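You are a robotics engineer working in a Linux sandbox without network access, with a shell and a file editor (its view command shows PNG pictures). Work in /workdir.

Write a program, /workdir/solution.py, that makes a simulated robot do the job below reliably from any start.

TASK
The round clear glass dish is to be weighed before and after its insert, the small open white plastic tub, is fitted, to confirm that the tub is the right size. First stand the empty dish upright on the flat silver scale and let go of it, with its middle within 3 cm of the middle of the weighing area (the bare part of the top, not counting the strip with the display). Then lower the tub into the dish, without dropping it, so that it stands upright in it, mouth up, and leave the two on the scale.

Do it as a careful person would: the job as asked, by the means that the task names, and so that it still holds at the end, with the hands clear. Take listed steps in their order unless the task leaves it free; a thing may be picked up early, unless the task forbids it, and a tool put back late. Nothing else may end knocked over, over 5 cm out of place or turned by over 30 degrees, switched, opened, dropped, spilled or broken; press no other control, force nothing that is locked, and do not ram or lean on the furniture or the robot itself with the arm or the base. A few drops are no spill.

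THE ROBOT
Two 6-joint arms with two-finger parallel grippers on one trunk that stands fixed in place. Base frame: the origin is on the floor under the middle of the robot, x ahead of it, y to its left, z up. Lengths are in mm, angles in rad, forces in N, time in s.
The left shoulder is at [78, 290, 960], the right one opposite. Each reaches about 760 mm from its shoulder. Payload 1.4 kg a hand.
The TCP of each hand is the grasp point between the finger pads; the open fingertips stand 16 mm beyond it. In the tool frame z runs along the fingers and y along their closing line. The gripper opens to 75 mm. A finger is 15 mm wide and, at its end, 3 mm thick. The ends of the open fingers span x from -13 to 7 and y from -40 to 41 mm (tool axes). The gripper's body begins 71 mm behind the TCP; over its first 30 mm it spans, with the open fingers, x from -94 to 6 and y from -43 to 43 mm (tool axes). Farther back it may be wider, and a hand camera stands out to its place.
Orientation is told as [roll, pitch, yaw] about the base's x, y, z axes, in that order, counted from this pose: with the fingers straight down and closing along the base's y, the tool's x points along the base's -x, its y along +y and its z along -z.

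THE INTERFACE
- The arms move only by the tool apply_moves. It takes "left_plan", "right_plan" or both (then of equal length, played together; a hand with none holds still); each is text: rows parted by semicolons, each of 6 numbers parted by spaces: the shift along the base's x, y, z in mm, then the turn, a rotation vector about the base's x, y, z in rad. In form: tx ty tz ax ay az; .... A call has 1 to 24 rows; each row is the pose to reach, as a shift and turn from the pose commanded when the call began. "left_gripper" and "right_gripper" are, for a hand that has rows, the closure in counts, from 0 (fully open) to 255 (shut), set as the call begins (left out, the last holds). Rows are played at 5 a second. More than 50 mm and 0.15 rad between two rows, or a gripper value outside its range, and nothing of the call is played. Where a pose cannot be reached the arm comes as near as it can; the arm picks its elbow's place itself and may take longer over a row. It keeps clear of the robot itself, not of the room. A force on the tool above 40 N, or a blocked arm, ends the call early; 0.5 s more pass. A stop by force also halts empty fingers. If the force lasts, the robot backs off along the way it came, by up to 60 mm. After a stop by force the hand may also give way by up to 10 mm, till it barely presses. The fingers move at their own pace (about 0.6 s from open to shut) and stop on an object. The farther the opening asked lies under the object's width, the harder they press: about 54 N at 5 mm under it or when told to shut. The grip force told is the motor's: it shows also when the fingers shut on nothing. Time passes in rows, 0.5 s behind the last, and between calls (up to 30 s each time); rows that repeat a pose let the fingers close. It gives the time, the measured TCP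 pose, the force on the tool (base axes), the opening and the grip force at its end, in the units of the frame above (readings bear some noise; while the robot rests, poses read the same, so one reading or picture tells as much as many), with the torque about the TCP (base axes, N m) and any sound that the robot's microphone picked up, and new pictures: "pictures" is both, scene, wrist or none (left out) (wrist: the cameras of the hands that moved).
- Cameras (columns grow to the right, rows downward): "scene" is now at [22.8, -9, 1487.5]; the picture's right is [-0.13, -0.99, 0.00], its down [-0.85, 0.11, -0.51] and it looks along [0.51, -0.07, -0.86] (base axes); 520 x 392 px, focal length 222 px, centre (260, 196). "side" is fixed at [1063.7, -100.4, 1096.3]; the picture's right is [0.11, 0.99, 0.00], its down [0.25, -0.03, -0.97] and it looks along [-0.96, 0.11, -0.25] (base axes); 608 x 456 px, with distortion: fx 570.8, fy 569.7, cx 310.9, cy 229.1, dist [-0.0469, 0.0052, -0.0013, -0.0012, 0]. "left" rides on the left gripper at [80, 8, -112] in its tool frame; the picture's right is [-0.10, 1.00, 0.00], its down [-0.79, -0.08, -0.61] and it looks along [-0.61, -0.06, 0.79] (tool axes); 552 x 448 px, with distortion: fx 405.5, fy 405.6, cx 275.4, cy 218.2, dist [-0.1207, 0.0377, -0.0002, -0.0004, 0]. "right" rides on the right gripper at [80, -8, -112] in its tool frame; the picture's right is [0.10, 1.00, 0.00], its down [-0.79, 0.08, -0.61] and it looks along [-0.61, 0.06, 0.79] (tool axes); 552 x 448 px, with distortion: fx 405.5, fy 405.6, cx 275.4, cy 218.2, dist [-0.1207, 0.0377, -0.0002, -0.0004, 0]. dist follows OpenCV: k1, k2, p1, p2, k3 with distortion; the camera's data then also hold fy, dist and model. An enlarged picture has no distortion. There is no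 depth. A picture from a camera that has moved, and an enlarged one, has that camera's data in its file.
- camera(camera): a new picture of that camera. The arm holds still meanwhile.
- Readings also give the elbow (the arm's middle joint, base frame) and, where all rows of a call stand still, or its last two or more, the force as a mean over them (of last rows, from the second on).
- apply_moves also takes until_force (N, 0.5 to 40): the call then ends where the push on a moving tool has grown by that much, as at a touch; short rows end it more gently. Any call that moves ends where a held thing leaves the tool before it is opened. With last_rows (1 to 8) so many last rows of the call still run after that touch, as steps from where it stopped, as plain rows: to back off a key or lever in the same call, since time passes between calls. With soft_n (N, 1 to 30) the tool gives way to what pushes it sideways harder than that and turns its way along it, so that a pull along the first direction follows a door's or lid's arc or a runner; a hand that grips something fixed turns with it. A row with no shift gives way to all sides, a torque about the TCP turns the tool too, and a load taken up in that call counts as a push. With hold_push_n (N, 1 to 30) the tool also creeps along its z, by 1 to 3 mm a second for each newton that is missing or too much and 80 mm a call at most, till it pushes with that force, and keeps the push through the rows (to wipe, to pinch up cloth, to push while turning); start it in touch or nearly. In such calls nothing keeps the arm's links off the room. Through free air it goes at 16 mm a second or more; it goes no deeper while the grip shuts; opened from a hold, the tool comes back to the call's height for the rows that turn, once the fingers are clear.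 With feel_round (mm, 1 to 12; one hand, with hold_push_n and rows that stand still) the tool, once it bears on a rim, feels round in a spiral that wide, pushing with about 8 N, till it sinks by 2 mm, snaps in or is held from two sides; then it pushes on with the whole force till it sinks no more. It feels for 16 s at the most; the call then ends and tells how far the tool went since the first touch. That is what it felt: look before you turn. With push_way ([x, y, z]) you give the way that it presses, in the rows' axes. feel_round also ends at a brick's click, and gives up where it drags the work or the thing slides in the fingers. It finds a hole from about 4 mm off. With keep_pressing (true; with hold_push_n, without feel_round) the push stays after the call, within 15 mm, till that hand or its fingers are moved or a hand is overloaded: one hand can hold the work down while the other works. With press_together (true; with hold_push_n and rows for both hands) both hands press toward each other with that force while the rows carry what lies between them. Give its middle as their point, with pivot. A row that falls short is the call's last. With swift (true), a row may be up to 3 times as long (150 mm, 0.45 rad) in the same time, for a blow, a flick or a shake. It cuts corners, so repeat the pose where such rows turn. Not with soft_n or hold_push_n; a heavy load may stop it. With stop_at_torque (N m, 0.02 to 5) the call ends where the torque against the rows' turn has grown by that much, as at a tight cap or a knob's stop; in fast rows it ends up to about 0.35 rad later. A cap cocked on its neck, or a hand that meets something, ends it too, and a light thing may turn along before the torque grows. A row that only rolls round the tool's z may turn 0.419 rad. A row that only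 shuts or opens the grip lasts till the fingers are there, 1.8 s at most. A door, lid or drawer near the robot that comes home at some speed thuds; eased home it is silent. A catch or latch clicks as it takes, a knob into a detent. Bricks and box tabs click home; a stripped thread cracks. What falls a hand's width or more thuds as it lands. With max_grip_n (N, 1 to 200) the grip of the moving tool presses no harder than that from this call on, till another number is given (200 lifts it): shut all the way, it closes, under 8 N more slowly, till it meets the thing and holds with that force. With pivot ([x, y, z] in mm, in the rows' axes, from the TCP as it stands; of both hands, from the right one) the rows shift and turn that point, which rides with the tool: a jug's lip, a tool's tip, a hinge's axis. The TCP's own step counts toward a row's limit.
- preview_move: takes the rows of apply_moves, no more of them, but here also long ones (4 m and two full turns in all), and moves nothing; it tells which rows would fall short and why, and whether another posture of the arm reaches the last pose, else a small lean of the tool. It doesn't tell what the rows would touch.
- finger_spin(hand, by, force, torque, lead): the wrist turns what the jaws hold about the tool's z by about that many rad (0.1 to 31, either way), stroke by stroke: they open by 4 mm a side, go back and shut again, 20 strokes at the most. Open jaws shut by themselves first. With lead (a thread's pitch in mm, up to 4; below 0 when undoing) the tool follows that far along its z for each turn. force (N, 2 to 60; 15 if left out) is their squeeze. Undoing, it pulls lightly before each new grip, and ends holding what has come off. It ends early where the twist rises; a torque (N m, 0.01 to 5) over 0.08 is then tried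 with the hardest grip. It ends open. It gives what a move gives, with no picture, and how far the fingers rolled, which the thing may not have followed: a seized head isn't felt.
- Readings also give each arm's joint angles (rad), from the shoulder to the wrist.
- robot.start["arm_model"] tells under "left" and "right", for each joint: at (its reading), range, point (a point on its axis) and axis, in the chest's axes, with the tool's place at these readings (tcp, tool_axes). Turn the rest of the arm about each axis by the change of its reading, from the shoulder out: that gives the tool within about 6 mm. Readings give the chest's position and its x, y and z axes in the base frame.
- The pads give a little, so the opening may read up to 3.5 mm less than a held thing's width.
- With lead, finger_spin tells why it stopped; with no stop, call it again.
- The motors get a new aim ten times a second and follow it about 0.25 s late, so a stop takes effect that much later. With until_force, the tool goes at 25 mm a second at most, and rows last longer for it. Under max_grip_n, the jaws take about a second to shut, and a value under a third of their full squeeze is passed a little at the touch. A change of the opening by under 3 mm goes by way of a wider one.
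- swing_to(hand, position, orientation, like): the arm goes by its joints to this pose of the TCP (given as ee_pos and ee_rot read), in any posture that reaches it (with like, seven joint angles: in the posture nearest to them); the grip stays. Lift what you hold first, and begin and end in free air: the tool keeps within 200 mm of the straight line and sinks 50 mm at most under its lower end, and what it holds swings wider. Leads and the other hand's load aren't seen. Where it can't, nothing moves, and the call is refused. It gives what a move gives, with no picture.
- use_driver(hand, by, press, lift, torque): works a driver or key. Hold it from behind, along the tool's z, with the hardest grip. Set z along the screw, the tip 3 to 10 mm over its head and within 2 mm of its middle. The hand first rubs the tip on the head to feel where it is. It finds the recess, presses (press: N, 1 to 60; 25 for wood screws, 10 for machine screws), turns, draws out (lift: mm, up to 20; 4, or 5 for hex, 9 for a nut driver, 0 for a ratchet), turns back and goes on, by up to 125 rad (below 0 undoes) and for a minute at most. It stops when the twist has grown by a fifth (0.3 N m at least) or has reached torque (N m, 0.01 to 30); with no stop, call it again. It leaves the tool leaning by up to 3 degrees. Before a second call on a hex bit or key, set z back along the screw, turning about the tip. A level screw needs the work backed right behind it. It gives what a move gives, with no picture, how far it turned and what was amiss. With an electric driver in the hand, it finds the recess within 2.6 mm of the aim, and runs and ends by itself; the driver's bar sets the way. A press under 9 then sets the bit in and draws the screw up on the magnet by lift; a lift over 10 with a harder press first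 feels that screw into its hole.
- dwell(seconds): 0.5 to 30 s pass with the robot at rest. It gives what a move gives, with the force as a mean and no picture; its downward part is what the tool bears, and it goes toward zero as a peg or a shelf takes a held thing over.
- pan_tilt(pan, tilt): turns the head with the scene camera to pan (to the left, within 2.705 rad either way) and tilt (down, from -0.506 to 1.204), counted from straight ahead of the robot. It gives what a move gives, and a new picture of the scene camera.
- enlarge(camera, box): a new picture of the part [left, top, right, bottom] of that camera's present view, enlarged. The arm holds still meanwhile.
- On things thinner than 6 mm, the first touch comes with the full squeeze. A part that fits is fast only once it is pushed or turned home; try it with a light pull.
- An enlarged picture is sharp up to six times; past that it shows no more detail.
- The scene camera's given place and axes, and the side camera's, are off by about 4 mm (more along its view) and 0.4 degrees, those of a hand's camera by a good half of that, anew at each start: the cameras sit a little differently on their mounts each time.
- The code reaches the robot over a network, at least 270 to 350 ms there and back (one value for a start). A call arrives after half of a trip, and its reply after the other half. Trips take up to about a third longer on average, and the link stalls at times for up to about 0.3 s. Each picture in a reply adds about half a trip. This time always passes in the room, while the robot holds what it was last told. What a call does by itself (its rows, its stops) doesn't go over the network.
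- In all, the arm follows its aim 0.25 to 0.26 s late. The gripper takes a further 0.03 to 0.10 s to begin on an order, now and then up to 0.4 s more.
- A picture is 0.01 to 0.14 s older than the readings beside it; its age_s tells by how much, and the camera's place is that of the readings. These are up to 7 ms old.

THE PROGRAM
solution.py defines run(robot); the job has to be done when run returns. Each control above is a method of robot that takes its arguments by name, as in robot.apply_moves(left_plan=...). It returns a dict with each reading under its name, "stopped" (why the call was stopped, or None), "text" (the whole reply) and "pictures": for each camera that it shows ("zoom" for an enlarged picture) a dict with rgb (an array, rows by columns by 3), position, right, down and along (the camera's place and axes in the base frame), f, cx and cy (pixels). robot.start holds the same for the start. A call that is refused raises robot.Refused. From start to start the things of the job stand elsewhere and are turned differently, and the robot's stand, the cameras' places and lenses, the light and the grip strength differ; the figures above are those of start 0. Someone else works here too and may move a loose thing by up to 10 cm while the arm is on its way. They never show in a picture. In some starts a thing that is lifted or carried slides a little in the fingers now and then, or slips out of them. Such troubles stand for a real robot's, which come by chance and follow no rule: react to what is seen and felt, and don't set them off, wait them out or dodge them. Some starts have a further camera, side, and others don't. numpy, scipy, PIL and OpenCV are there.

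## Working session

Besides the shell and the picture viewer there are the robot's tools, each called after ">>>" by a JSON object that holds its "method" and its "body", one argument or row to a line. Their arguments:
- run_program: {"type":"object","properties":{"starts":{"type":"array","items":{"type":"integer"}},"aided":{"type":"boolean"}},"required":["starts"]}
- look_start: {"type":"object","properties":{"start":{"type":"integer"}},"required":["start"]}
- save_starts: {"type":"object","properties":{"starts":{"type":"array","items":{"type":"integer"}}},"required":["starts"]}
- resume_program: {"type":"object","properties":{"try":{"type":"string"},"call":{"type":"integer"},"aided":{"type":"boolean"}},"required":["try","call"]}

Start 0 reads:
time_s: 0.0
left_ee_pos: [299.9, 144.4, 1004.7]
left_ee_rot: [-0.007, 0.0, -0.003]
left_force: [-0.7, 0.1, 0.2]
left_moment: [-0.02, 0.0, 0.0]
left_grip_width: 75.1
left_grip_force: 0.0
left_joint angles: [0.499, 0.197, 0.0, 1.508, 1.431, 1.566, 0.496]
left_elbow: [122.8, 264.6, 1218.7]
right_ee_pos: [268.2, -56.0, 981.1]
right_ee_rot: [0.0, -0.007, 0.002]
right_force: [-0.2, 0.1, 0.4]
right_moment: [0.01, -0.01, 0.0]
right_grip_width: 75.1
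right_grip_force: 0.0
right_joint angles: [0.771, 0.298, 0.0, 1.475, 1.363, 1.576, 0.77]
right_elbow: [129.0, -230.3, 1213.9]
chest position: [-0.0, -0.2, 959.9]
chest axes: [[1.0, -0.0002, 0.0], [0.0002, 1.0, 0.0], [0.0, 0.0, 1.0]]
head pan, tilt: [-0.129, 1.031]
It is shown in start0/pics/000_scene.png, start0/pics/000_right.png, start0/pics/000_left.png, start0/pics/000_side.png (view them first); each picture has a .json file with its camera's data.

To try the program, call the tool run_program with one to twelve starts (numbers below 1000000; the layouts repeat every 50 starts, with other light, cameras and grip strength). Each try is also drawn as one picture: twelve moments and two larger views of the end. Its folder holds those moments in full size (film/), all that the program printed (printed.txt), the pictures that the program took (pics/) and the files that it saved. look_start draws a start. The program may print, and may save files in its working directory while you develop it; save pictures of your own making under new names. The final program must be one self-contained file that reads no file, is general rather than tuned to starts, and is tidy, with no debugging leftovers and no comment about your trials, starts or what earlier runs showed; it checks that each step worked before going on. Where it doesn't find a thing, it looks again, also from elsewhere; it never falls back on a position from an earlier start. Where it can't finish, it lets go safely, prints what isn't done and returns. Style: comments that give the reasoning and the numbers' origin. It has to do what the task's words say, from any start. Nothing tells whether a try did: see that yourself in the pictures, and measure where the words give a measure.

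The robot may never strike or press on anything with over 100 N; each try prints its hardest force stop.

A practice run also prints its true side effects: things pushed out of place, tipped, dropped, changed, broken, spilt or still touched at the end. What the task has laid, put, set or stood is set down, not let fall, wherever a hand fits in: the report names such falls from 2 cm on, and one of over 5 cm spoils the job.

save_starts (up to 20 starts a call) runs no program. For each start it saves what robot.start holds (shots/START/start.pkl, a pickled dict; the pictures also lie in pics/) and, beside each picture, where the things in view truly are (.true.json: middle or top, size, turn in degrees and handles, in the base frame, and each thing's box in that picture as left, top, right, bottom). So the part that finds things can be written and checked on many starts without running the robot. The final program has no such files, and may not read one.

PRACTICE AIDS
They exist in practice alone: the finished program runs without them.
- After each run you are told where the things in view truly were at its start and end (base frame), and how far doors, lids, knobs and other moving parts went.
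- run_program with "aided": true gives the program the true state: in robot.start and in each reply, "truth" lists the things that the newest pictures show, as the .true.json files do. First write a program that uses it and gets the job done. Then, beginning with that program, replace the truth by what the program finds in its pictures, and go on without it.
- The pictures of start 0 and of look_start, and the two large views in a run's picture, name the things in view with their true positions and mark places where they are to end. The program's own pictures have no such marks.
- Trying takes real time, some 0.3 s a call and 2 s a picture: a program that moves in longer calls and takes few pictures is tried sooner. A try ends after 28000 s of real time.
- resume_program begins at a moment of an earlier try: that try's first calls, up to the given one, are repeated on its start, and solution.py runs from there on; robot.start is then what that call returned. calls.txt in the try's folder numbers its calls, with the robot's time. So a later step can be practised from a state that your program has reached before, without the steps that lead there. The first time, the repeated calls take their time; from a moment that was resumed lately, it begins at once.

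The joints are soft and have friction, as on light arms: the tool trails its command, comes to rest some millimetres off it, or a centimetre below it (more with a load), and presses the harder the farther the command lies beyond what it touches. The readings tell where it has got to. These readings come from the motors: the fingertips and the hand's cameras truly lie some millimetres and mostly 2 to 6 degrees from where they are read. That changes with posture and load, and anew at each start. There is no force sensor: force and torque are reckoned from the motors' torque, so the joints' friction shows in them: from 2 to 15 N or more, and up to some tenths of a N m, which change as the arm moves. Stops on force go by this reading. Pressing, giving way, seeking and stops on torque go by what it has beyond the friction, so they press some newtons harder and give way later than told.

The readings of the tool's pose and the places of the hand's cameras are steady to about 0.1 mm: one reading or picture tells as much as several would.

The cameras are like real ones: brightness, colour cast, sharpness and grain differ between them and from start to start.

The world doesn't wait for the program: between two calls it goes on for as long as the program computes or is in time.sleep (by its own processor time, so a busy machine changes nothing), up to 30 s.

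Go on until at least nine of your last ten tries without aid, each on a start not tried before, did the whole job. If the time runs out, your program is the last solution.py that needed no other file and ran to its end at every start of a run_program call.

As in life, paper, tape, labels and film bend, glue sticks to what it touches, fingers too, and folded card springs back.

```bash
cd /workdir; ls -laR . | head -50; cat start0/pics/*.json; nproc; free -g; python3 -c "import cv2,scipy,numpy,sys;print(cv2.__version__,scipy.__version__,numpy.__version__,sys.version)"; pip list 2>/dev/null
```

```text
.:
total 16
drwxr-xr-x  4 agent agent 4096 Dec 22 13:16 .
drwxr-xr-x 22 root  root  4096 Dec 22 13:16 ..
drwxr-xr-x  2 agent agent 4096 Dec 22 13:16 pics
drwxr-xr-x  3 agent agent 4096 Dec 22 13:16 start0

./pics:
total 8
drwxr-xr-x 2 agent agent 4096 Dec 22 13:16 .
drwxr-xr-x 4 agent agent 4096 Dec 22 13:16 ..

./start0:
total 12
drwxr-xr-x 3 agent agent 4096 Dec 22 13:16 .
drwxr-xr-x 4 agent agent 4096 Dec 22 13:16 ..
drwxr-xr-x 2 agent agent 4096 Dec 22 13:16 pics

./start0/pics:
total 1220
drwxr-xr-x 2 agent agent   4096 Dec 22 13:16 .
drwxr-xr-x 3 agent agent   4096 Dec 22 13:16 ..
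-rw-r--r-- 1 agent agent    277 Jan  1  1970 000_left.json
-rw-r--r-- 1 agent agent 287986 Jan  1  1970 000_left.png
-rw-r--r-- 1 agent agent    277 Jan  1  1970 000_right.json
-rw-r--r-- 1 agent agent 307537 Jan  1  1970 000_right.png
-rw-r--r-- 1 agent agent    195 Jan  1  1970 000_scene.json
-rw-r--r-- 1 agent agent 274068 Jan  1  1970 000_scene.png
-rw-r--r-- 1 agent agent    277 Jan  1  1970 000_side.json
-rw-r--r-- 1 agent agent 346118 Jan  1  1970 000_side.png
{"position": [219.8, 153.9, 1116.4], "right": [0.1017, 0.9948, -0.0062], "down": [0.7866, -0.0766, 0.6127], "along": [0.609, -0.0672, -0.7903], "f": 405.5, "cx": 275.4, "cy": 218.2, "fy": 405.6, "dist": [-0.1207, 0.0377, -0.0002, -0.0004, 0], "model": "radial", "age_s": 0.112}{"position": [188.8, -64.1, 1092.8], "right": [-0.0992, 0.9951, -0.0005], "down": [0.7825, 0.0783, 0.6178], "along": [0.6148, 0.0608, -0.7864], "f": 405.5, "cx": 275.4, "cy": 218.2, "fy": 405.6, "dist": [-0.1207, 0.0377, -0.0002, -0.0004, 0], "model": "radial", "age_s": 0.101}{"position": [22.8, -9.0, 1487.5], "right": [-0.1297, -0.9916, 0.0], "down": [-0.8512, 0.1113, -0.5129], "along": [0.5086, -0.0665, -0.8584], "f": 222.3, "cx": 260.0, "cy": 196.0, "age_s": 0.107}{"position": [1063.7, -100.4, 1096.3], "right": [0.1129, 0.9936, 0.0], "down": [0.2491, -0.0283, -0.9681], "along": [-0.9619, 0.1093, -0.2507], "f": 570.8, "cx": 310.9, "cy": 229.1, "fy": 569.7, "dist": [-0.0469, 0.0052, -0.0013, -0.0012, 0], "model": "radial", "age_s": 0.127}2
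               total        used        free      shared  buff/cache   available
Mem:               3           0           3           0           0           3
Swap:              0           0           0
4.12.0 1.16.1 2.3.5 3.13.15 (main, Aug  5 2026, 12:25:43) [GCC 15.3.0]
```

View /workdir/start0/pics/000_scene.png

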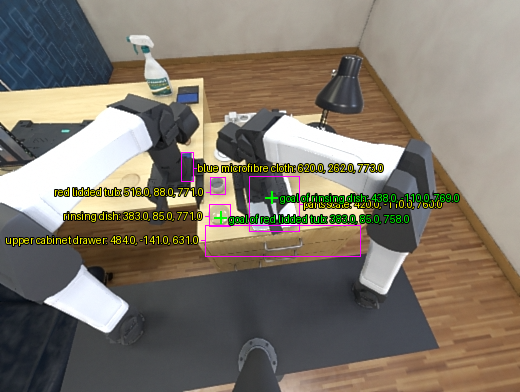

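View /workdir/start0/pics/000_right.png

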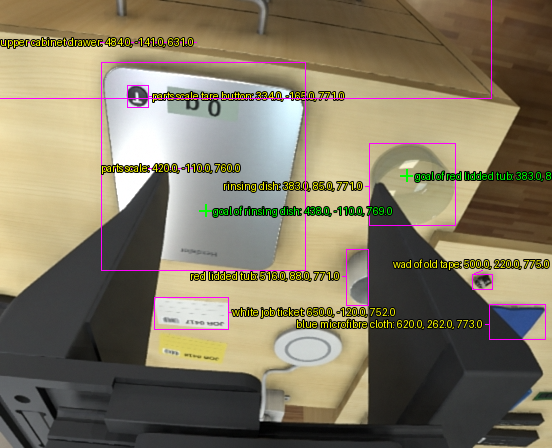

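View /workdir/start0/pics/000_left.png

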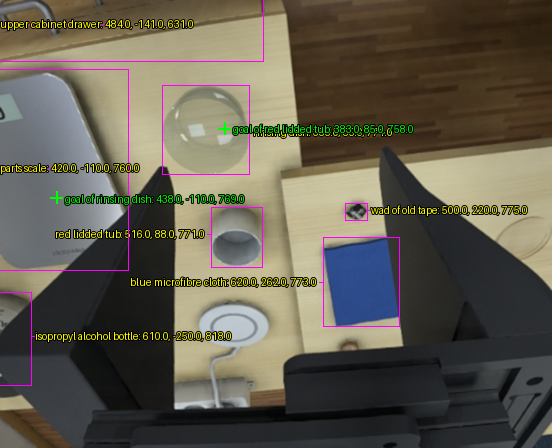

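View /workdir/start0/pics/000_side.png

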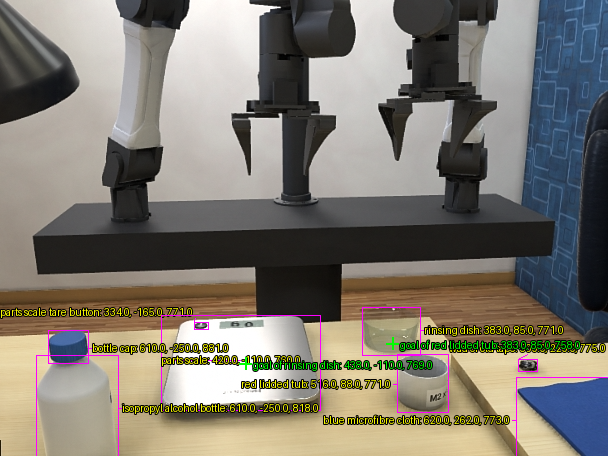

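>>> {"method": "save_starts", "body": {
  "starts": [0,1,2,3,4,5,6,7,8,9,10,11,12,13,14,15,16,17,18,19]
}}

```text
shots/0: start.pkl, pics/000_scene.true.json, pics/000_right.true.json, pics/000_left.true.json, pics/000_side.true.json
shots/1: start.pkl, pics/000_scene.true.json, pics/000_right.true.json, pics/000_left.true.json, pics/000_side.true.json
shots/2: start.pkl, pics/000_scene.true.json, pics/000_right.true.json, pics/000_left.true.json, pics/000_side.true.json
shots/3: start.pkl, pics/000_scene.true.json, pics/000_right.true.json, pics/000_left.true.json, pics/000_side.true.json
shots/4: start.pkl, pics/000_scene.true.json, pics/000_right.true.json, pics/000_left.true.json, pics/000_side.true.json
shots/5: start.pkl, pics/000_scene.true.json, pics/000_right.true.json, pics/000_left.true.json, pics/000_side.true.json
shots/6: start.pkl, pics/000_scene.true.json, pics/000_right.true.json, pics/000_left.true.json, pics/000_side.true.json
shots/7: start.pkl, pics/000_scene.true.json, pics/000_right.true.json, pics/000_left.true.json, pics/000_side.true.json
shots/8: start.pkl, pics/000_scene.true.json, pics/000_right.true.json, pics/000_left.true.json, pics/000_side.true.json
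shots/9: start.pkl, pics/000_scene.true.json, pics/000_right.true.json, pics/000_left.true.json, pics/000_side.true.json
shots/10: start.pkl, pics/000_scene.true.json, pics/000_right.true.json, pics/000_left.true.json, pics/000_side.true.json
shots/11: start.pkl, pics/000_scene.true.json, pics/000_right.true.json, pics/000_left.true.json, pics/000_side.true.json
shots/12: start.pkl, pics/000_scene.true.json, pics/000_right.true.json, pics/000_left.true.json, pics/000_side.true.json
shots/13: start.pkl, pics/000_scene.true.json, pics/000_right.true.json, pics/000_left.true.json, pics/000_side.true.json
shots/14: start.pkl, pics/000_scene.true.json, pics/000_right.true.json, pics/000_left.true.json, pics/000_side.true.json
shots/15: start.pkl, pics/000_scene.true.json, pics/000_right.true.json, pics/000_left.true.json, pics/000_side.true.json
shots/16: start.pkl, pics/000_scene.true.json, pics/000_right.true.json, pics/000_left.true.json, pics/000_side.true.json
shots/17: start.pkl, pics/000_scene.true.json, pics/000_right.true.json, pics/000_left.true.json, pics/000_side.true.json
shots/18: start.pkl, pics/000_scene.true.json, pics/000_right.true.json, pics/000_left.true.json, pics/000_side.true.json
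shots/19: start.pkl, pics/000_scene.true.json, pics/000_right.true.json, pics/000_left.true.json, pics/000_side.true.json
```

```bash
cd /workdir; ls -la shots/0 shots/0/pics; cat shots/0/pics/000_right.true.json; echo; cat shots/0/pics/000_side.true.json; python3 -c "
import pickle
d=pickle.load(open('shots/0/start.pkl','rb'))
for k,v in d.items():
    if k=='pictures':
        for c,p in v.items(): print(c,{a:(b if a!='rgb' else b.shape) for a,b in p.items()})
    else: print(k,repr(v))
"; python3 -c "import torch"; python3 -c "import sklearn"; which gcc g++ cc; lscpu | head -40
```

```text
shots/0:
total 2876
drwxr-xr-x  3 agent agent    4096 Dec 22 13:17 .
drwxr-xr-x 22 agent agent    4096 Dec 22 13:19 ..
drwxr-xr-x  2 agent agent    4096 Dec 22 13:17 pics
-rw-r--r--  1 agent agent 2932424 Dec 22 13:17 start.pkl

shots/0/pics:
total 1224
drwxr-xr-x 2 agent agent   4096 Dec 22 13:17 .
drwxr-xr-x 3 agent agent   4096 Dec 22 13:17 ..
-rw-r--r-- 1 agent agent    277 Jan  1  1970 000_left.json
-rw-r--r-- 1 agent agent 284144 Jan  1  1970 000_left.png
-rw-r--r-- 1 agent agent   2244 Jan  1  1970 000_left.true.json
-rw-r--r-- 1 agent agent    277 Jan  1  1970 000_right.json
-rw-r--r-- 1 agent agent 299671 Jan  1  1970 000_right.png
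-rw-r--r-- 1 agent agent   2274 Jan  1  1970 000_right.true.json
-rw-r--r-- 1 agent agent    195 Jan  1  1970 000_scene.json
-rw-r--r-- 1 agent agent 275556 Jan  1  1970 000_scene.png
-rw-r--r-- 1 agent agent   2190 Jan  1  1970 000_scene.true.json
-rw-r--r-- 1 agent agent    277 Jan  1  1970 000_side.json
-rw-r--r-- 1 agent agent 343637 Jan  1  1970 000_side.png
-rw-r--r-- 1 agent agent   2274 Jan  1  1970 000_side.true.json
{"time_s": 0.0, "things": [{"name": "rinsing dish", "centre": [383.0, 85.0, 771.0], "size": [76.0, 74.0, 38.0], "yaw": -86.0, "tilt": 0, "foot_top_z": [751.0, 790.0], "box": [369, 143, 455, 225]}, {"name": "parts scale pan", "top": [438.0, -110.0, 769.0], "size": [146.0, 140.0], "yaw": -90.0}, {"name": "red lidded tub", "centre": [516.0, 88.0, 771.0], "size": [54.0, 54.0, 40.0], "yaw": 124.0, "tilt": 0, "foot_top_z": [751.0, 791.0], "box": [346, 249, 368, 305]}, {"name": "parts scale tare button", "centre": [334.0, -165.0, 771.0], "handles": [[334.0, -165.0, 772.0]], "moves": "slides", "axis": [0.0, 0.0, -1.0], "now": -0.0, "shut_open": [0.0, 2.0], "box": [127, 85, 148, 107]}, {"name": "parts scale", "centre": [420.0, -110.0, 760.0], "size": [170.0, 220.0, 18.0], "yaw": -90.0, "tilt": 0, "foot_top_z": [751.0, 769.0], "box": [101, 62, 305, 270]}, {"name": "wad of old tape", "centre": [500.0, 220.0, 775.0], "corners": [[509.0, 225.0, 774.0], [498.0, 230.0, 777.0], [491.0, 221.0, 772.0], [500.0, 209.0, 775.0]], "top_z": 780.0, "box": [472, 274, 492, 289]}, {"name": "bottle cap", "centre": [610.0, -250.0, 881.0], "size": [29.0, 29.0, 16.0], "yaw": -90.0, "tilt": 0, "foot_top_z": [873.0, 889.0]}, {"name": "blue microfibre cloth", "centre": [620.0, 262.0, 773.0], "corners": [[699.0, 193.0, 773.0], [690.0, 343.0, 773.0], [540.0, 332.0, 773.0], [550.0, 182.0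, 773.0]], "top_z": 776.0, "own_corners": [[540.0, 332.0, 773.0], [550.0, 182.0, 773.0], [699.0, 193.0, 773.0], [690.0, 343.0, 773.0]], "lies_open": 1.0, "box": [489, 304, 545, 339]}, {"name": "upper cabinet drawer", "centre": [484.0, -141.0, 631.0], "handles": [[267.0, -141.0, 663.0]], "moves": "slides", "axis": [-1.0, 0.0, 0.0], "now": 0.0, "shut_open": [0.0, 360.0], "box": [-13, -16, 491, 98]}, {"name": "isopropyl alcohol bottle", "centre": [610.0, -250.0, 818.0], "size": [58.0, 58.0, 134.0], "yaw": -90.0, "tilt": 0, "foot_top_z": [751.0, 885.0]}, {"name": "white job ticket", "centre": [650.0, -120.0, 752.0], "corners": [[684.0, -168.0, 752.0], [677.0, -68.0, 752.0], [617.0, -72.0, 752.0], [624.0, -172.0, 752.0]], "top_z": 753.0, "own_corners": [[617.0, -72.0, 752.0], [624.0, -172.0, 752.0], [684.0, -168.0, 752.0], [677.0, -68.0, 752.0]], "lies_open": 1.0, "box": [154, 297, 228, 329]}]}
{"time_s": 0.0, "things": [{"name": "rinsing dish", "centre": [383.0, 85.0, 771.0], "size": [76.0, 74.0, 38.0], "yaw": -86.0, "tilt": 0, "foot_top_z": [751.0, 790.0], "box": [362, 307, 420, 355]}, {"name": "parts scale pan", "top": [438.0, -110.0, 769.0], "size": [146.0, 140.0], "yaw": -90.0}, {"name": "red lidded tub", "centre": [516.0, 88.0, 771.0], "size": [54.0, 54.0, 40.0], "yaw": 124.0, "tilt": 0, "foot_top_z": [751.0, 791.0], "box": [397, 354, 448, 412]}, {"name": "parts scale tare button", "centre": [334.0, -165.0, 771.0], "handles": [[334.0, -165.0, 772.0]], "moves": "slides", "axis": [0.0, 0.0, -1.0], "now": -0.0, "shut_open": [0.0, 2.0], "box": [194, 322, 208, 329]}, {"name": "parts scale", "centre": [420.0, -110.0, 760.0], "size": [170.0, 220.0, 18.0], "yaw": -90.0, "tilt": 0, "foot_top_z": [751.0, 769.0], "box": [161, 315, 320, 410]}, {"name": "wad of old tape", "centre":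 [500.0, 220.0, 775.0], "corners": [[509.0, 225.0, 774.0], [498.0, 230.0, 777.0], [491.0, 221.0, 772.0], [500.0, 209.0, 775.0]], "top_z": 780.0, "box": [518, 359, 537, 371]}, {"name": "bottle cap", "centre": [610.0, -250.0, 881.0], "size": [29.0, 29.0, 16.0], "yaw": -90.0, "tilt": 0, "foot_top_z": [873.0, 889.0], "box": [48, 330, 88, 363]}, {"name": "blue microfibre cloth", "centre": [620.0, 262.0, 773.0], "corners": [[699.0, 193.0, 773.0], [690.0, 343.0, 773.0], [540.0, 332.0, 773.0], [550.0, 182.0, 773.0]], "top_z": 776.0, "own_corners": [[540.0, 332.0, 773.0], [550.0, 182.0, 773.0], [699.0, 193.0, 773.0], [690.0, 343.0, 773.0]], "lies_open": 1.0, "box": [516, 377, 621, 461]}, {"name": "upper cabinet drawer", "centre": [484.0, -141.0, 631.0], "handles": [[267.0, -141.0, 663.0]], "moves": "slides", "axis": [-1.0, 0.0, 0.0], "now": 0.0, "shut_open": [0.0, 360.0]}, {"name": "isopropyl alcohol bottle", "centre": [610.0, -250.0, 818.0], "size": [58.0, 58.0, 134.0], "yaw": -90.0, "tilt": 0, "foot_top_z": [751.0, 885.0], "box": [36, 355, 118, 462]}, {"name": "white job ticket", "centre": [650.0, -120.0, 752.0], "corners": [[684.0, -168.0, 752.0], [677.0, -68.0, 752.0], [617.0, -72.0, 752.0], [624.0, -172.0, 752.0]], "top_z": 753.0, "own_corners": [[617.0, -72.0, 752.0], [624.0, -172.0, 752.0], [684.0, -168.0, 752.0], [677.0, -68.0, 752.0]], "lies_open": 1.0}]}stopped None
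text 'time_s: 0.0\nleft_ee_pos: [299.9, 144.4, 1004.7]\nleft_ee_rot: [-0.007, 0.0, -0.003]\nleft_force: [-0.7, 0.1, 0.2]\nleft_moment: [-0.02, 0.0, 0.0]\nleft_grip_width: 75.1\nleft_grip_force: 0.0\nleft_joint angles: [0.499, 0.197, 0.0, 1.508, 1.431, 1.566, 0.496]\nleft_elbow: [122.8, 264.6, 1218.7]\nright_ee_pos: [268.2, -56.0, 981.1]\nright_ee_rot: [0.0, -0.007, 0.002]\nright_force: [-0.2, 0.1, 0.4]\nright_moment: [0.01, -0.01, 0.0]\nright_grip_width: 75.1\nright_grip_force: 0.0\nright_joint angles: [0.771, 0.298, 0.0, 1.475, 1.363, 1.576, 0.77]\nright_elbow: [129.0, -230.3, 1213.9]\nchest position: [-0.0, -0.2, 959.9]\nchest axes: [[1.0, -0.0002, 0.0], [0.0002, 1.0, 0.0], [0.0, 0.0, 1.0]]\nhead pan, tilt: [-0.129, 1.031]'
time_s 0.0
left_ee_pos [299.9, 144.4, 1004.7]
left_ee_rot [-0.007, 0.0, -0.003]
left_force [-0.7, 0.1, 0.2]
left_moment [-0.02, 0.0, 0.0]
left_grip_width 75.1
left_grip_force 0.0
left_joint angles [0.499, 0.197, 0.0, 1.508, 1.431, 1.566, 0.496]
left_elbow [122.8, 264.6, 1218.7]
right_ee_pos [268.2, -56.0, 981.1]
right_ee_rot [0.0, -0.007, 0.002]
right_force [-0.2, 0.1, 0.4]
right_moment [0.01, -0.01, 0.0]
right_grip_width 75.1
right_grip_force 0.0
right_joint angles [0.771, 0.298, 0.0, 1.475, 1.363, 1.576, 0.77]
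right_elbow [129.0, -230.3, 1213.9]
chest position [-0.0, -0.2, 959.9]
chest axes [[1.0, -0.0002, 0.0], [0.0002, 1.0, 0.0], [0.0, 0.0, 1.0]]
head pan, tilt [-0.129, 1.031]
scene {'position': array([  22.8,   -9. , 1487.5]), 'right': array([-0.1297, -0.9916,  0.    ]), 'down': array([-0.8512,  0.1113, -0.5129]), 'along': array([ 0.5086, -0.0665, -0.8584]), 'f': 222.3, 'cx': 260.0, 'cy': 196.0, 'age_s': 0.107, 'rgb': (392, 520, 3)}
right {'position': array([ 188.8,  -64.1, 1092.8]), 'right': array([-9.920e-02,  9.951e-01, -5.000e-04]), 'down': array([0.7825, 0.0783, 0.6178]), 'along': array([ 0.6148,  0.0608, -0.7864]), 'f': 405.5, 'cx': 275.4, 'cy': 218.2, 'fy': 405.6, 'dist': array([-0.1207,  0.0377, -0.0002, -0.0004,  0.    ]), 'model': 'radial', 'age_s': 0.101, 'rgb': (448, 552, 3)}
left {'position': array([ 219.8,  153.9, 1116.4]), 'right': array([ 0.1017,  0.9948, -0.0062]), 'down': array([ 0.7866, -0.0766,  0.6127]), 'along': array([ 0.609 , -0.0672, -0.7903]), 'f': 405.5, 'cx': 275.4, 'cy': 218.2, 'fy': 405.6, 'dist': array([-0.1207,  0.0377, -0.0002, -0.0004,  0.    ]), 'model': 'radial', 'age_s': 0.112, 'rgb': (448, 552, 3)}
side {'position': array([1063.7, -100.4, 1096.3]), 'right': array([0.1129, 0.9936, 0.    ]), 'down': array([ 0.2491, -0.0283, -0.9681]), 'along': array([-0.9619,  0.1093, -0.2507]), 'f': 570.8, 'cx': 310.9, 'cy': 229.1, 'fy': 569.7, 'dist': array([-0.0469,  0.0052, -0.0013, -0.0012,  0.    ]), 'model': 'radial', 'age_s': 0.127, 'rgb': (456, 608, 3)}
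arm_model {'left': {'at': [0.49899, 0.19809, 0.0, 1.50849, 1.43134, 1.56486, 0.4955], 'range': [[-2.58309, 3.01942], [-1.53589, 2.05949], [0.0, 0.0], [0.03491, 3.05433], [-1.53589, 1.53589], [0.03491, 3.10669], [-2.05949, 2.05949]], 'point': [[60.0, 300.0, -40.9], [77.5, 290.4, 0.0], [77.5, 290.4, 0.0], [123.2, 265.5, 258.8], [343.4, 145.5, 285.1], [378.4, 126.5, 211.3], [343.7, 145.1, 175.8]], 'axis': [[0.0, 0.0, -1.0], [0.4786, 0.8781, 0.0], [0.0, 0.0, 0.0], [0.4786, 0.8781, 0.0], [0.4786, 0.8781, 0.0], [0.8781, -0.4785, 0.0037], [-0.0004, 0.0069, 1.0]], 'slides': [False, False, False, False, False, False, False], 'tcp': [299.8, 144.4, 44.8], 'tool_axes': [[-1.0, 0.0035, -0.0005], [0.0035, 1.0, -0.0069], [0.0004, -0.0069, -1.0]]}, 'right': {'at': [0.77213, 0.29915, 0.0, 1.47463, 1.36275, 1.57638, 0.76969], 'range': [[-2.58309, 3.01942], [-1.53589, 2.05949], [0.0, 0.0], [0.03491, 3.05433], [-1.53589, 1.53589], [0.03491, 3.10669], [-2.05949, 2.05949]], 'point': [[60.0, -300.0, -40.9], [74.3, -286.0, 0.0], [74.3, -286.0, 0.0], [130.1, -231.7, 252.3], [310.6, -55.9, 261.6], [339.2, -28.1, 187.8], [311.2, -55.6, 152.3]], 'axis': [[0.0, 0.0, 1.0], [-0.6977, 0.7164, 0.0], [0.0, 0.0, 0.0], [-0.6977, 0.7164, 0.0], [-0.6977, 0.7164, 0.0], [-0.7164, -0.6977, -0.005], [0.0074, -0.0005, -1.0]], 'slides': [False, False, False, False, False, False, False], 'tcp': [268.2, -55.8, 21.0], 'tool_axes': [[-1.0, -0.0024, -0.0074], [-0.0024, 1.0, -0.0005], [0.0074, -0.0005, -1.0]]}}Traceback (most recent call last):
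  File "<string>", line 1, in <module>
    import torch
ModuleNotFoundError: No module named 'torch'
Traceback (most recent call last):
  File "<string>", line 1, in <module>
    import sklearn
ModuleNotFoundError: No module named 'sklearn'
which: no gcc in (/usr/local/sbin:/usr/local/bin:/usr/sbin:/usr/bin:/sbin:/bin)
which: no g++ in (/usr/local/sbin:/usr/local/bin:/usr/sbin:/usr/bin:/sbin:/bin)
which: no cc in (/usr/local/sbin:/usr/local/bin:/usr/sbin:/usr/bin:/sbin:/bin)
bash: lscpu: command not found
```

```bash
cd /workdir; cat > summ.py <<'E'
import pickle,json,glob,sys,os
for s in sorted(int(x) for x in os.listdir('shots')):
    d=pickle.load(open(f'shots/{s}/start.pkl','rb'))
    T={}
    for f in glob.glob(f'shots/{s}/pics/*.true.json'):
        for t in json.load(open(f))['things']: T[t['name']]=t
    print(s,list(d['pictures']),d['left_ee_pos'],d['right_ee_pos'],d['head pan, tilt'],d['chest position'],'f',d['pictures']['left']['f'],d['pictures']['scene']['f'])
    for n in ['rinsing dish','red lidded tub','parts scale','parts scale pan']:
        t=T.pop(n,None)
        print('    ',n,t and {k:v for k,v in t.items() if k not in('name','box')})
    print('    ',{n:t.get('centre') for n,t in T.items()})
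E
python3 summ.py
```

```text
0 ['scene', 'right', 'left', 'side'] [299.9, 144.4, 1004.7] [268.2, -56.0, 981.1] [-0.129, 1.031] [-0.0, -0.2, 959.9] f 405.5 222.3
     rinsing dish {'centre': [383.0, 85.0, 771.0], 'size': [76.0, 74.0, 38.0], 'yaw': -86.0, 'tilt': 0, 'foot_top_z': [751.0, 790.0]}
     red lidded tub {'centre': [516.0, 88.0, 771.0], 'size': [54.0, 54.0, 40.0], 'yaw': 124.0, 'tilt': 0, 'foot_top_z': [751.0, 791.0]}
     parts scale {'centre': [420.0, -110.0, 760.0], 'size': [170.0, 220.0, 18.0], 'yaw': -90.0, 'tilt': 0, 'foot_top_z': [751.0, 769.0]}
     parts scale pan {'top': [438.0, -110.0, 769.0], 'size': [146.0, 140.0], 'yaw': -90.0}
     {'parts scale tare button': [334.0, -165.0, 771.0], 'wad of old tape': [500.0, 220.0, 775.0], 'bottle cap': [610.0, -250.0, 881.0], 'blue microfibre cloth': [620.0, 262.0, 773.0], 'upper cabinet drawer': [484.0, -141.0, 631.0], 'isopropyl alcohol bottle': [610.0, -250.0, 818.0], 'white job ticket': [650.0, -120.0, 752.0]}
1 ['scene', 'right', 'left', 'side'] [263.5, 68.2, 981.8] [291.5, -161.8, 981.2] [-0.379, 1.1] [0.0, 0.1, 959.9] f 405.5 254.0
     rinsing dish {'centre': [407.0, -3.0, 771.0], 'size': [76.0, 74.0, 38.0], 'yaw': -103.0, 'tilt': 0, 'foot_top_z': [751.0, 790.0]}
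     red lidded tub {'centre': [498.0, -17.0, 771.0], 'size': [54.0, 54.0, 40.0], 'yaw': -98.0, 'tilt': 0, 'foot_top_z': [751.0, 791.0]}
     parts scale {'centre': [420.0, -160.0, 760.0], 'size': [170.0, 220.0, 18.0], 'yaw': -90.0, 'tilt': 0, 'foot_top_z': [751.0, 769.0]}
     parts scale pan {'top': [438.0, -160.0, 769.0], 'size': [146.0, 140.0], 'yaw': -90.0}
     {'parts scale tare button': [334.0, -215.0, 771.0], 'wad of old tape': [500.0, 170.0, 775.0], 'bottle cap': [610.0, -300.0, 881.0], 'isopropyl alcohol bottle': [610.0, -300.0, 818.0], 'upper cabinet drawer': [484.0, -191.0, 631.0], 'white job ticket': [650.0, -170.0, 752.0], 'blue microfibre cloth': [620.0, 212.0, 773.0]}
2 ['scene', 'right', 'left', 'side'] [331.1, 214.1, 981.7] [269.2, -48.8, 981.1] [0.162, 0.843] [0.1, -0.0, 960.1] f 405.5 198.5
     rinsing dish {'centre': [390.0, 113.0, 771.0], 'size': [76.0, 74.0, 38.0], 'yaw': 180.0, 'tilt': 0, 'foot_top_z': [751.0, 790.0]}
     red lidded tub {'centre': [529.0, 46.0, 771.0], 'size': [54.0, 54.0, 40.0], 'yaw': -51.0, 'tilt': 0, 'foot_top_z': [751.0, 791.0]}
     parts scale {'centre': [420.0, -110.0, 760.0], 'size': [170.0, 220.0, 18.0], 'yaw': -90.0, 'tilt': 0, 'foot_top_z': [751.0, 769.0]}
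     parts scale pan {'top': [438.0, -110.0, 769.0], 'size': [146.0, 140.0], 'yaw': -90.0}
     {'parts scale tare button': [334.0, -165.0, 771.0], 'wad of old tape': [519.0, 489.0, 775.0], 'blue microfibre cloth': [620.0, 262.0, 773.0], 'bottle cap': [610.0, -250.0, 881.0], 'upper cabinet drawer': [484.0, -141.0, 631.0], 'isopropyl alcohol bottle': [610.0, -250.0, 818.0], 'white job ticket': [650.0, -120.0, 752.0]}
3 ['scene', 'right', 'left', 'side'] [301.8, 139.3, 1010.0] [301.5, -141.3, 981.5] [-0.333, 0.958] [-0.0, -0.2, 960.0] f 405.5 242.4
     rinsing dish {'centre': [342.0, 68.0, 771.0], 'size': [76.0, 74.0, 38.0], 'yaw': -63.0, 'tilt': 0, 'foot_top_z': [751.0, 790.0]}
     red lidded tub {'centre': [478.0, 33.0, 771.0], 'size': [54.0, 54.0, 40.0], 'yaw': -35.0, 'tilt': 0, 'foot_top_z': [751.0, 791.0]}
     parts scale {'centre': [420.0, -160.0, 760.0], 'size': [170.0, 220.0, 18.0], 'yaw': -90.0, 'tilt': 0, 'foot_top_z': [751.0, 769.0]}
     parts scale pan {'top': [438.0, -160.0, 769.0], 'size': [146.0, 140.0], 'yaw': -90.0}
     {'parts scale tare button': [334.0, -215.0, 771.0], 'wad of old tape': [519.0, 439.0, 775.0], 'bottle cap': [610.0, -300.0, 881.0], 'isopropyl alcohol bottle': [610.0, -300.0, 818.0], 'upper cabinet drawer': [484.0, -191.0, 631.0], 'blue microfibre cloth': [620.0, 212.0, 773.0], 'white job ticket': [650.0, -170.0, 752.0]}
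4 ['scene', 'right', 'left', 'side'] [253.2, 100.2, 1024.4] [319.0, -102.4, 981.7] [0.208, 1.04] [0.0, -0.1, 960.1] f 405.5 228.5
     rinsing dish {'centre': [354.0, 46.0, 771.0], 'size': [76.0, 74.0, 38.0], 'yaw': 169.0, 'tilt': 0, 'foot_top_z': [751.0, 790.0]}
     red lidded tub {'centre': [516.0, 15.0, 771.0], 'size': [54.0, 54.0, 40.0], 'yaw': -78.0, 'tilt': 0, 'foot_top_z': [751.0, 791.0]}
     parts scale {'centre': [420.0, -160.0, 760.0], 'size': [170.0, 220.0, 18.0], 'yaw': -90.0, 'tilt': 0, 'foot_top_z': [751.0, 769.0]}
     parts scale pan {'top': [438.0, -160.0, 769.0], 'size': [146.0, 140.0], 'yaw': -90.0}
     {'parts scale tare button': [334.0, -215.0, 771.0], 'wad of old tape': [500.0, 170.0, 775.0], 'bottle cap': [610.0, -300.0, 881.0], 'isopropyl alcohol bottle': [610.0, -300.0, 818.0], 'upper cabinet drawer': [484.0, -191.0, 631.0], 'white job ticket': [650.0, -170.0, 752.0], 'wireless charging pad': [695.0, 0.0, 756.0]}
5 ['scene', 'right', 'left', 'side'] [299.1, 146.4, 1004.3] [311.8, -119.7, 981.5] [-0.042, 1.105] [0.1, -0.1, 960.0] f 405.5 230.3
     rinsing dish {'centre': [341.0, 68.0, 771.0], 'size': [76.0, 74.0, 38.0], 'yaw': -73.0, 'tilt': 0, 'foot_top_z': [751.0, 790.0]}
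     red lidded tub {'centre': [463.0, 60.0, 771.0], 'size': [54.0, 54.0, 40.0], 'yaw': -130.0, 'tilt': 0, 'foot_top_z': [751.0, 791.0]}
     parts scale {'centre': [420.0, -160.0, 760.0], 'size': [170.0, 220.0, 18.0], 'yaw': -90.0, 'tilt': 0, 'foot_top_z': [751.0, 769.0]}
     parts scale pan {'top': [438.0, -160.0, 769.0], 'size': [146.0, 140.0], 'yaw': -90.0}
     {'parts scale tare button': [334.0, -215.0, 771.0], 'wad of old tape': [519.0, 439.0, 775.0], 'bottle cap': [610.0, -300.0, 881.0], 'isopropyl alcohol bottle': [610.0, -300.0, 818.0], 'upper cabinet drawer': [484.0, -191.0, 631.0], 'blue microfibre cloth': [620.0, 212.0, 773.0], 'white job ticket': [650.0, -170.0, 752.0]}
6 ['scene', 'right', 'left', 'side'] [267.5, 57.2, 982.0] [334.3, -208.4, 981.0] [-0.41, 0.911] [0.0, 0.1, 960.0] f 405.5 199.3
     rinsing dish {'centre': [394.0, -10.0, 771.0], 'size': [76.0, 74.0, 38.0], 'yaw': 118.0, 'tilt': 0, 'foot_top_z': [751.0, 790.0]}
     red lidded tub {'centre': [584.0, -58.0, 771.0], 'size': [54.0, 54.0, 40.0], 'yaw': 139.0, 'tilt': 0, 'foot_top_z': [751.0, 791.0]}
     parts scale {'centre': [420.0, -160.0, 760.0], 'size': [170.0, 220.0, 18.0], 'yaw': -90.0, 'tilt': 0, 'foot_top_z': [751.0, 769.0]}
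     parts scale pan {'top': [438.0, -160.0, 769.0], 'size': [146.0, 140.0], 'yaw': -90.0}
     {'parts scale tare button': [334.0, -215.0, 771.0], 'bottle cap': [610.0, -300.0, 881.0], 'wad of old tape': [500.0, 170.0, 775.0], 'isopropyl alcohol bottle': [610.0, -300.0, 818.0], 'upper cabinet drawer': [484.0, -191.0, 631.0], 'white job ticket': [650.0, -170.0, 752.0], 'blue microfibre cloth': [620.0, 212.0, 773.0], 'desk lamp': [651.0, -400.0, 979.0]}
7 ['scene', 'right', 'left', 'side'] [333.9, 212.9, 981.1] [266.5, -54.7, 981.8] [-0.26, 0.939] [0.0, -0.2, 959.9] f 405.5 202.7
     rinsing dish {'centre': [450.0, 110.0, 771.0], 'size': [76.0, 74.0, 38.0], 'yaw': -41.0, 'tilt': 0, 'foot_top_z': [751.0, 790.0]}
     red lidded tub {'centre': [573.0, 99.0, 771.0], 'size': [54.0, 54.0, 40.0], 'yaw': 145.0, 'tilt': 0, 'foot_top_z': [751.0, 791.0]}
     parts scale {'centre': [420.0, -60.0, 760.0], 'size': [170.0, 220.0, 18.0], 'yaw': -90.0, 'tilt': 0, 'foot_top_z': [751.0, 769.0]}
     parts scale pan {'top': [438.0, -60.0, 769.0], 'size': [146.0, 140.0], 'yaw': -90.0}
     {'parts scale tare button': [334.0, -115.0, 771.0], 'wad of old tape': [500.0, 270.0, 775.0], 'blue microfibre cloth': [620.0, 312.0, 773.0], 'bottle cap': [610.0, -200.0, 881.0], 'isopropyl alcohol bottle': [610.0, -200.0, 818.0], 'upper cabinet drawer': [484.0, -91.0, 631.0], 'wireless charging pad': [695.0, 100.0, 756.0], 'white job ticket': [650.0, -70.0, 752.0]}
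8 ['scene', 'right', 'left', 'side'] [298.4, 146.8, 1018.4] [301.3, -141.0, 1017.3] [-0.173, 1.201] [0.0, 0.2, 960.1] f 405.5 248.1
     rinsing dish {'centre': [346.0, 8.0, 771.0], 'size': [76.0, 74.0, 38.0], 'yaw': -159.0, 'tilt': 0, 'foot_top_z': [751.0, 790.0]}
     red lidded tub {'centre': [502.0, 59.0, 771.0], 'size': [54.0, 54.0, 40.0], 'yaw': 11.0, 'tilt': 0, 'foot_top_z': [751.0, 791.0]}
     parts scale {'centre': [420.0, -160.0, 760.0], 'size': [170.0, 220.0, 18.0], 'yaw': -90.0, 'tilt': 0, 'foot_top_z': [751.0, 769.0]}
     parts scale pan {'top': [438.0, -160.0, 769.0], 'size': [146.0, 140.0], 'yaw': -90.0}
     {'parts scale tare button': [334.0, -215.0, 771.0], 'wad of old tape': [519.0, 439.0, 775.0], 'bottle cap': [610.0, -300.0, 881.0], 'isopropyl alcohol bottle': [610.0, -300.0, 818.0], 'blue microfibre cloth': [620.0, 212.0, 773.0], 'upper cabinet drawer': [484.0, -191.0, 631.0], 'white job ticket': [650.0, -170.0, 752.0]}
9 ['scene', 'right', 'left', 'side'] [263.4, 74.9, 1025.9] [305.0, -133.9, 981.2] [-0.059, 1.101] [0.1, 0.1, 959.9] f 405.5 251.2
     rinsing dish {'centre': [339.0, -8.0, 771.0], 'size': [76.0, 74.0, 38.0], 'yaw': 58.0, 'tilt': 0, 'foot_top_z': [751.0, 790.0]}
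     red lidded tub {'centre': [443.0, 65.0, 771.0], 'size': [54.0, 54.0, 40.0], 'yaw': 115.0, 'tilt': 0, 'foot_top_z': [751.0, 791.0]}
     parts scale {'centre': [420.0, -160.0, 760.0], 'size': [170.0, 220.0, 18.0], 'yaw': -90.0, 'tilt': 0, 'foot_top_z': [751.0, 769.0]}
     parts scale pan {'top': [438.0, -160.0, 769.0], 'size': [146.0, 140.0], 'yaw': -90.0}
     {'parts scale tare button': [334.0, -215.0, 771.0], 'wad of old tape': [500.0, 170.0, 775.0], 'bottle cap': [610.0, -300.0, 881.0], 'isopropyl alcohol bottle': [610.0, -300.0, 818.0], 'upper cabinet drawer': [484.0, -191.0, 631.0], 'white job ticket': [650.0, -170.0, 752.0]}
10 ['scene', 'right', 'left', 'side'] [314.6, 112.2, 981.7] [297.1, -149.0, 981.0] [-0.337, 1.168] [0.0, -0.1, 960.0] f 405.5 259.4
     rinsing dish {'centre': [354.0, 25.0, 771.0], 'size': [76.0, 74.0, 38.0], 'yaw': 76.0, 'tilt': 0, 'foot_top_z': [751.0, 790.0]}
     red lidded tub {'centre': [552.0, 17.0, 771.0], 'size': [54.0, 54.0, 40.0], 'yaw': 121.0, 'tilt': 0, 'foot_top_z': [751.0, 791.0]}
     parts scale {'centre': [420.0, -160.0, 760.0], 'size': [170.0, 220.0, 18.0], 'yaw': -90.0, 'tilt': 0, 'foot_top_z': [751.0, 769.0]}
     parts scale pan {'top': [438.0, -160.0, 769.0], 'size': [146.0, 140.0], 'yaw': -90.0}
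     {'parts scale tare button': [334.0, -215.0, 771.0], 'wad of old tape': [500.0, 170.0, 775.0], 'bottle cap': [610.0, -300.0, 881.0], 'blue microfibre cloth': [620.0, 212.0, 773.0], 'isopropyl alcohol bottle': [610.0, -300.0, 818.0], 'upper cabinet drawer': [484.0, -191.0, 631.0], 'white job ticket': [650.0, -170.0, 752.0]}
11 ['scene', 'right', 'left', 'side'] [262.9, 68.9, 981.9] [333.0, -210.5, 980.9] [-0.047, 1.147] [0.1, 0.1, 960.0] f 405.5 246.2
     rinsing dish {'centre': [418.0, -1.0, 771.0], 'size': [76.0, 74.0, 38.0], 'yaw': -22.0, 'tilt': 0, 'foot_top_z': [751.0, 790.0]}
     red lidded tub {'centre': [588.0, -3.0, 771.0], 'size': [54.0, 54.0, 40.0], 'yaw': -36.0, 'tilt': 0, 'foot_top_z': [751.0, 791.0]}
     parts scale {'centre': [470.0, -160.0, 760.0], 'size': [170.0, 220.0, 18.0], 'yaw': -90.0, 'tilt': 0, 'foot_top_z': [751.0, 769.0]}
     parts scale pan {'top': [488.0, -160.0, 769.0], 'size': [146.0, 140.0], 'yaw': -90.0}
     {'parts scale tare button': [384.0, -215.0, 771.0], 'bottle cap': [660.0, -300.0, 881.0], 'wad of old tape': [550.0, 170.0, 775.0], 'isopropyl alcohol bottle': [660.0, -300.0, 818.0], 'upper cabinet drawer': [534.0, -191.0, 631.0], 'white job ticket': [700.0, -170.0, 752.0]}
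12 ['scene', 'right', 'left', 'side'] [298.8, 150.5, 983.1] [255.4, -95.1, 1007.0] [0.086, 1.201] [0.0, 0.1, 960.0] f 405.5 233.0
     rinsing dish {'centre': [351.0, 91.0, 771.0], 'size': [76.0, 74.0, 38.0], 'yaw': 170.0, 'tilt': 0, 'foot_top_z': [751.0, 790.0]}
     red lidded tub {'centre': [513.0, 61.0, 771.0], 'size': [54.0, 54.0, 40.0], 'yaw': -5.0, 'tilt': 0, 'foot_top_z': [751.0, 791.0]}
     parts scale {'centre': [420.0, -110.0, 760.0], 'size': [170.0, 220.0, 18.0], 'yaw': -90.0, 'tilt': 0, 'foot_top_z': [751.0, 769.0]}
     parts scale pan {'top': [438.0, -110.0, 769.0], 'size': [146.0, 140.0], 'yaw': -90.0}
     {'parts scale tare button': [334.0, -165.0, 771.0], 'wad of old tape': [500.0, 220.0, 775.0], 'blue microfibre cloth': [620.0, 262.0, 773.0], 'bottle cap': [610.0, -250.0, 881.0], 'isopropyl alcohol bottle': [610.0, -250.0, 818.0], 'upper cabinet drawer': [484.0, -141.0, 631.0]}
13 ['scene', 'right', 'left', 'side'] [287.1, 166.5, 980.5] [265.5, -64.0, 981.4] [0.192, 1.021] [0.0, 0.0, 960.2] f 405.5 201.6
     rinsing dish {'centre': [357.0, 98.0, 771.0], 'size': [76.0, 74.0, 38.0], 'yaw': 104.0, 'tilt': 0, 'foot_top_z': [751.0, 790.0]}
     red lidded tub {'centre': [580.0, 70.0, 771.0], 'size': [54.0, 54.0, 40.0], 'yaw': 60.0, 'tilt': 0, 'foot_top_z': [751.0, 791.0]}
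     parts scale {'centre': [420.0, -110.0, 760.0], 'size': [170.0, 220.0, 18.0], 'yaw': -90.0, 'tilt': 0, 'foot_top_z': [751.0, 769.0]}
     parts scale pan {'top': [438.0, -110.0, 769.0], 'size': [146.0, 140.0], 'yaw': -90.0}
     {'parts scale tare button': [334.0, -165.0, 771.0], 'wad of old tape': [500.0, 220.0, 775.0], 'bottle cap': [610.0, -250.0, 881.0], 'blue microfibre cloth': [620.0, 263.0, 773.0], 'upper cabinet drawer': [484.0, -141.0, 631.0], 'isopropyl alcohol bottle': [610.0, -250.0, 818.0], 'white job ticket': [650.0, -120.0, 752.0]}
14 ['scene', 'right', 'left', 'side'] [323.8, 227.6, 981.3] [262.5, -78.0, 1002.2] [-0.091, 1.15] [-0.0, 0.1, 959.8] f 405.5 263.5
     rinsing dish {'centre': [396.0, 103.0, 771.0], 'size': [76.0, 74.0, 38.0], 'yaw': 15.0, 'tilt': 0, 'foot_top_z': [751.0, 790.0]}
     red lidded tub {'centre': [572.0, 140.0, 771.0], 'size': [54.0, 54.0, 40.0], 'yaw': 62.0, 'tilt': 0, 'foot_top_z': [751.0, 791.0]}
     parts scale {'centre': [470.0, -60.0, 760.0], 'size': [170.0, 220.0, 18.0], 'yaw': -90.0, 'tilt': 0, 'foot_top_z': [751.0, 769.0]}
     parts scale pan {'top': [488.0, -60.0, 769.0], 'size': [146.0, 140.0], 'yaw': -90.0}
     {'parts scale tare button': [384.0, -115.0, 771.0], 'wad of old tape': [569.0, 539.0, 775.0], 'blue microfibre cloth': [670.0, 312.0, 773.0], 'bottle cap': [660.0, -200.0, 881.0]}
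15 ['scene', 'right', 'left', 'side'] [320.2, 230.9, 980.9] [268.5, -51.9, 981.0] [0.326, 0.988] [-0.0, 0.2, 960.0] f 405.5 210.9
     rinsing dish {'centre': [399.0, 87.0, 771.0], 'size': [76.0, 74.0, 38.0], 'yaw': 81.0, 'tilt': 0, 'foot_top_z': [751.0, 790.0]}
     red lidded tub {'centre': [555.0, 165.0, 771.0], 'size': [54.0, 54.0, 40.0], 'yaw': -50.0, 'tilt': 0, 'foot_top_z': [751.0, 791.0]}
     parts scale {'centre': [420.0, -60.0, 760.0], 'size': [170.0, 220.0, 18.0], 'yaw': -90.0, 'tilt': 0, 'foot_top_z': [751.0, 769.0]}
     parts scale pan {'top': [438.0, -60.0, 769.0], 'size': [146.0, 140.0], 'yaw': -90.0}
     {'parts scale tare button': [334.0, -115.0, 771.0], 'wad of old tape': [500.0, 270.0, 775.0], 'blue microfibre cloth': [620.0, 312.0, 773.0], 'bottle cap': [610.0, -200.0, 881.0], 'isopropyl alcohol bottle': [610.0, -200.0, 818.0], 'upper cabinet drawer': [484.0, -91.0, 631.0], 'white job ticket': [650.0, -70.0, 752.0]}
16 ['scene', 'right', 'left', 'side'] [326.0, 221.0, 981.1] [263.2, -69.5, 981.1] [0.127, 0.915] [-0.1, 0.1, 960.1] f 405.5 232.7
     rinsing dish {'centre': [437.0, 98.0, 771.0], 'size': [76.0, 74.0, 38.0], 'yaw': -170.0, 'tilt': 0, 'foot_top_z': [751.0, 790.0]}
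     red lidded tub {'centre': [553.0, 81.0, 771.0], 'size': [54.0, 54.0, 40.0], 'yaw': 19.0, 'tilt': 0, 'foot_top_z': [751.0, 791.0]}
     parts scale {'centre': [470.0, -110.0, 760.0], 'size': [170.0, 220.0, 18.0], 'yaw': -90.0, 'tilt': 0, 'foot_top_z': [751.0, 769.0]}
     parts scale pan {'top': [488.0, -110.0, 769.0], 'size': [146.0, 140.0], 'yaw': -90.0}
     {'parts scale tare button': [384.0, -165.0, 771.0], 'wad of old tape': [569.0, 489.0, 775.0], 'blue microfibre cloth': [670.0, 263.0, 773.0]}
17 ['scene', 'right', 'left', 'side'] [336.9, 207.1, 981.4] [265.7, -63.9, 981.3] [-0.134, 0.901] [0.0, 0.2, 960.0] f 405.5 209.0
     rinsing dish {'centre': [396.0, 72.0, 771.0], 'size': [76.0, 74.0, 38.0], 'yaw': -45.0, 'tilt': 0, 'foot_top_z': [751.0, 790.0]}
     red lidded tub {'centre': [585.0, 96.0, 771.0], 'size': [54.0, 54.0, 40.0], 'yaw': 116.0, 'tilt': 0, 'foot_top_z': [751.0, 791.0]}
     parts scale {'centre': [420.0, -110.0, 760.0], 'size': [170.0, 220.0, 18.0], 'yaw': -90.0, 'tilt': 0, 'foot_top_z': [751.0, 769.0]}
     parts scale pan {'top': [438.0, -110.0, 769.0], 'size': [146.0, 140.0], 'yaw': -90.0}
     {'parts scale tare button': [334.0, -165.0, 771.0], 'wad of old tape': [519.0, 489.0, 775.0], 'blue microfibre cloth': [620.0, 262.0, 773.0], 'bottle cap': [610.0, -250.0, 881.0], 'upper cabinet drawer': [484.0, -141.0, 631.0], 'isopropyl alcohol bottle': [610.0, -250.0, 818.0]}
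18 ['scene', 'right', 'left', 'side'] [308.0, 244.7, 980.5] [266.1, -64.9, 981.3] [0.049, 0.874] [0.0, 0.1, 960.0] f 405.5 259.6
     rinsing dish {'centre': [483.0, 156.0, 771.0], 'size': [76.0, 74.0, 38.0], 'yaw': 49.0, 'tilt': 0, 'foot_top_z': [751.0, 790.0]}
     red lidded tub {'centre': [619.0, 90.0, 771.0], 'size': [54.0, 54.0, 40.0], 'yaw': -66.0, 'tilt': 0, 'foot_top_z': [751.0, 791.0]}
     parts scale {'centre': [470.0, -60.0, 760.0], 'size': [170.0, 220.0, 18.0], 'yaw': -90.0, 'tilt': 0, 'foot_top_z': [751.0, 769.0]}
     parts scale pan {'top': [488.0, -60.0, 769.0], 'size': [146.0, 140.0], 'yaw': -90.0}
     {'parts scale tare button': [384.0, -115.0, 771.0], 'wad of old tape': [569.0, 539.0, 775.0], 'blue microfibre cloth': [670.0, 312.0, 773.0], 'bottle cap': [660.0, -200.0, 881.0], 'upper cabinet drawer': [534.0, -91.0, 631.0], 'isopropyl alcohol bottle': [660.0, -200.0, 818.0]}
19 ['scene', 'right', 'left', 'side'] [296.5, 155.5, 981.6] [315.2, -112.8, 981.8] [-0.354, 1.091] [0.0, 0.1, 959.9] f 405.5 230.3
     rinsing dish {'centre': [347.0, 78.0, 771.0], 'size': [76.0, 74.0, 38.0], 'yaw': 88.0, 'tilt': 0, 'foot_top_z': [751.0, 790.0]}
     red lidded tub {'centre': [584.0, 36.0, 771.0], 'size': [54.0, 54.0, 40.0], 'yaw': -31.0, 'tilt': 0, 'foot_top_z': [751.0, 791.0]}
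     parts scale {'centre': [420.0, -110.0, 760.0], 'size': [170.0, 220.0, 18.0], 'yaw': -90.0, 'tilt': 0, 'foot_top_z': [751.0, 769.0]}
     parts scale pan {'top': [438.0, -110.0, 769.0], 'size': [146.0, 140.0], 'yaw': -90.0}
     {'parts scale tare button': [334.0, -165.0, 771.0], 'wad of old tape': [500.0, 220.0, 775.0], 'bottle cap': [610.0, -250.0, 881.0], 'isopropyl alcohol bottle': [610.0, -250.0, 818.0], 'upper cabinet drawer': [484.0, -141.0, 631.0], 'blue microfibre cloth': [620.0, 262.0, 773.0], 'white job ticket': [650.0, -120.0, 752.0]}
```

```bash
cd /workdir; mkdir -p v; cat > mont.py <<'E'
import cv2,sys,numpy as np
def mont(files,out,cols=4,scale=1,label=True):
    ims=[]
    for f in files:
        im=cv2.imread(f) if isinstance(f,str) else f
        if scale!=1: im=cv2.resize(im,None,fx=scale,fy=scale,interpolation=cv2.INTER_AREA if scale<1 else cv2.INTER_CUBIC)
        if label and isinstance(f,str): cv2.putText(im,f[-34:],(3,14),0,0.45,(0,0,255),1)
        ims.append(im)
    H=max(i.shape[0] for i in ims);W=max(i.shape[1] for i in ims)
    R=(len(ims)+cols-1)//cols
    M=np.zeros((R*H,cols*W,3),np.uint8)
    for k,i in enumerate(ims): M[k//cols*H:k//cols*H+i.shape[0],k%cols*W:k%cols*W+i.shape[1]]=i
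    cv2.imwrite(out,M)
if __name__=='__main__':
    mont(sys.argv[4:],sys.argv[1],int(sys.argv[2]),float(sys.argv[3]))
E
python3 mont.py v/a.png 3 1 shots/{0,1,2,3,4,5,6,7,8}/pics/000_scene.png;python3 mont.py v/b.png 3 1 shots/{0,1,2,3,4,5,6,7,8}/pics/000_side.png; python3 mont.py v/c.png 4 0.9 shots/{0,1,2,3,4,5}/pics/000_{right,left}.png
```

```text
(no output)
```

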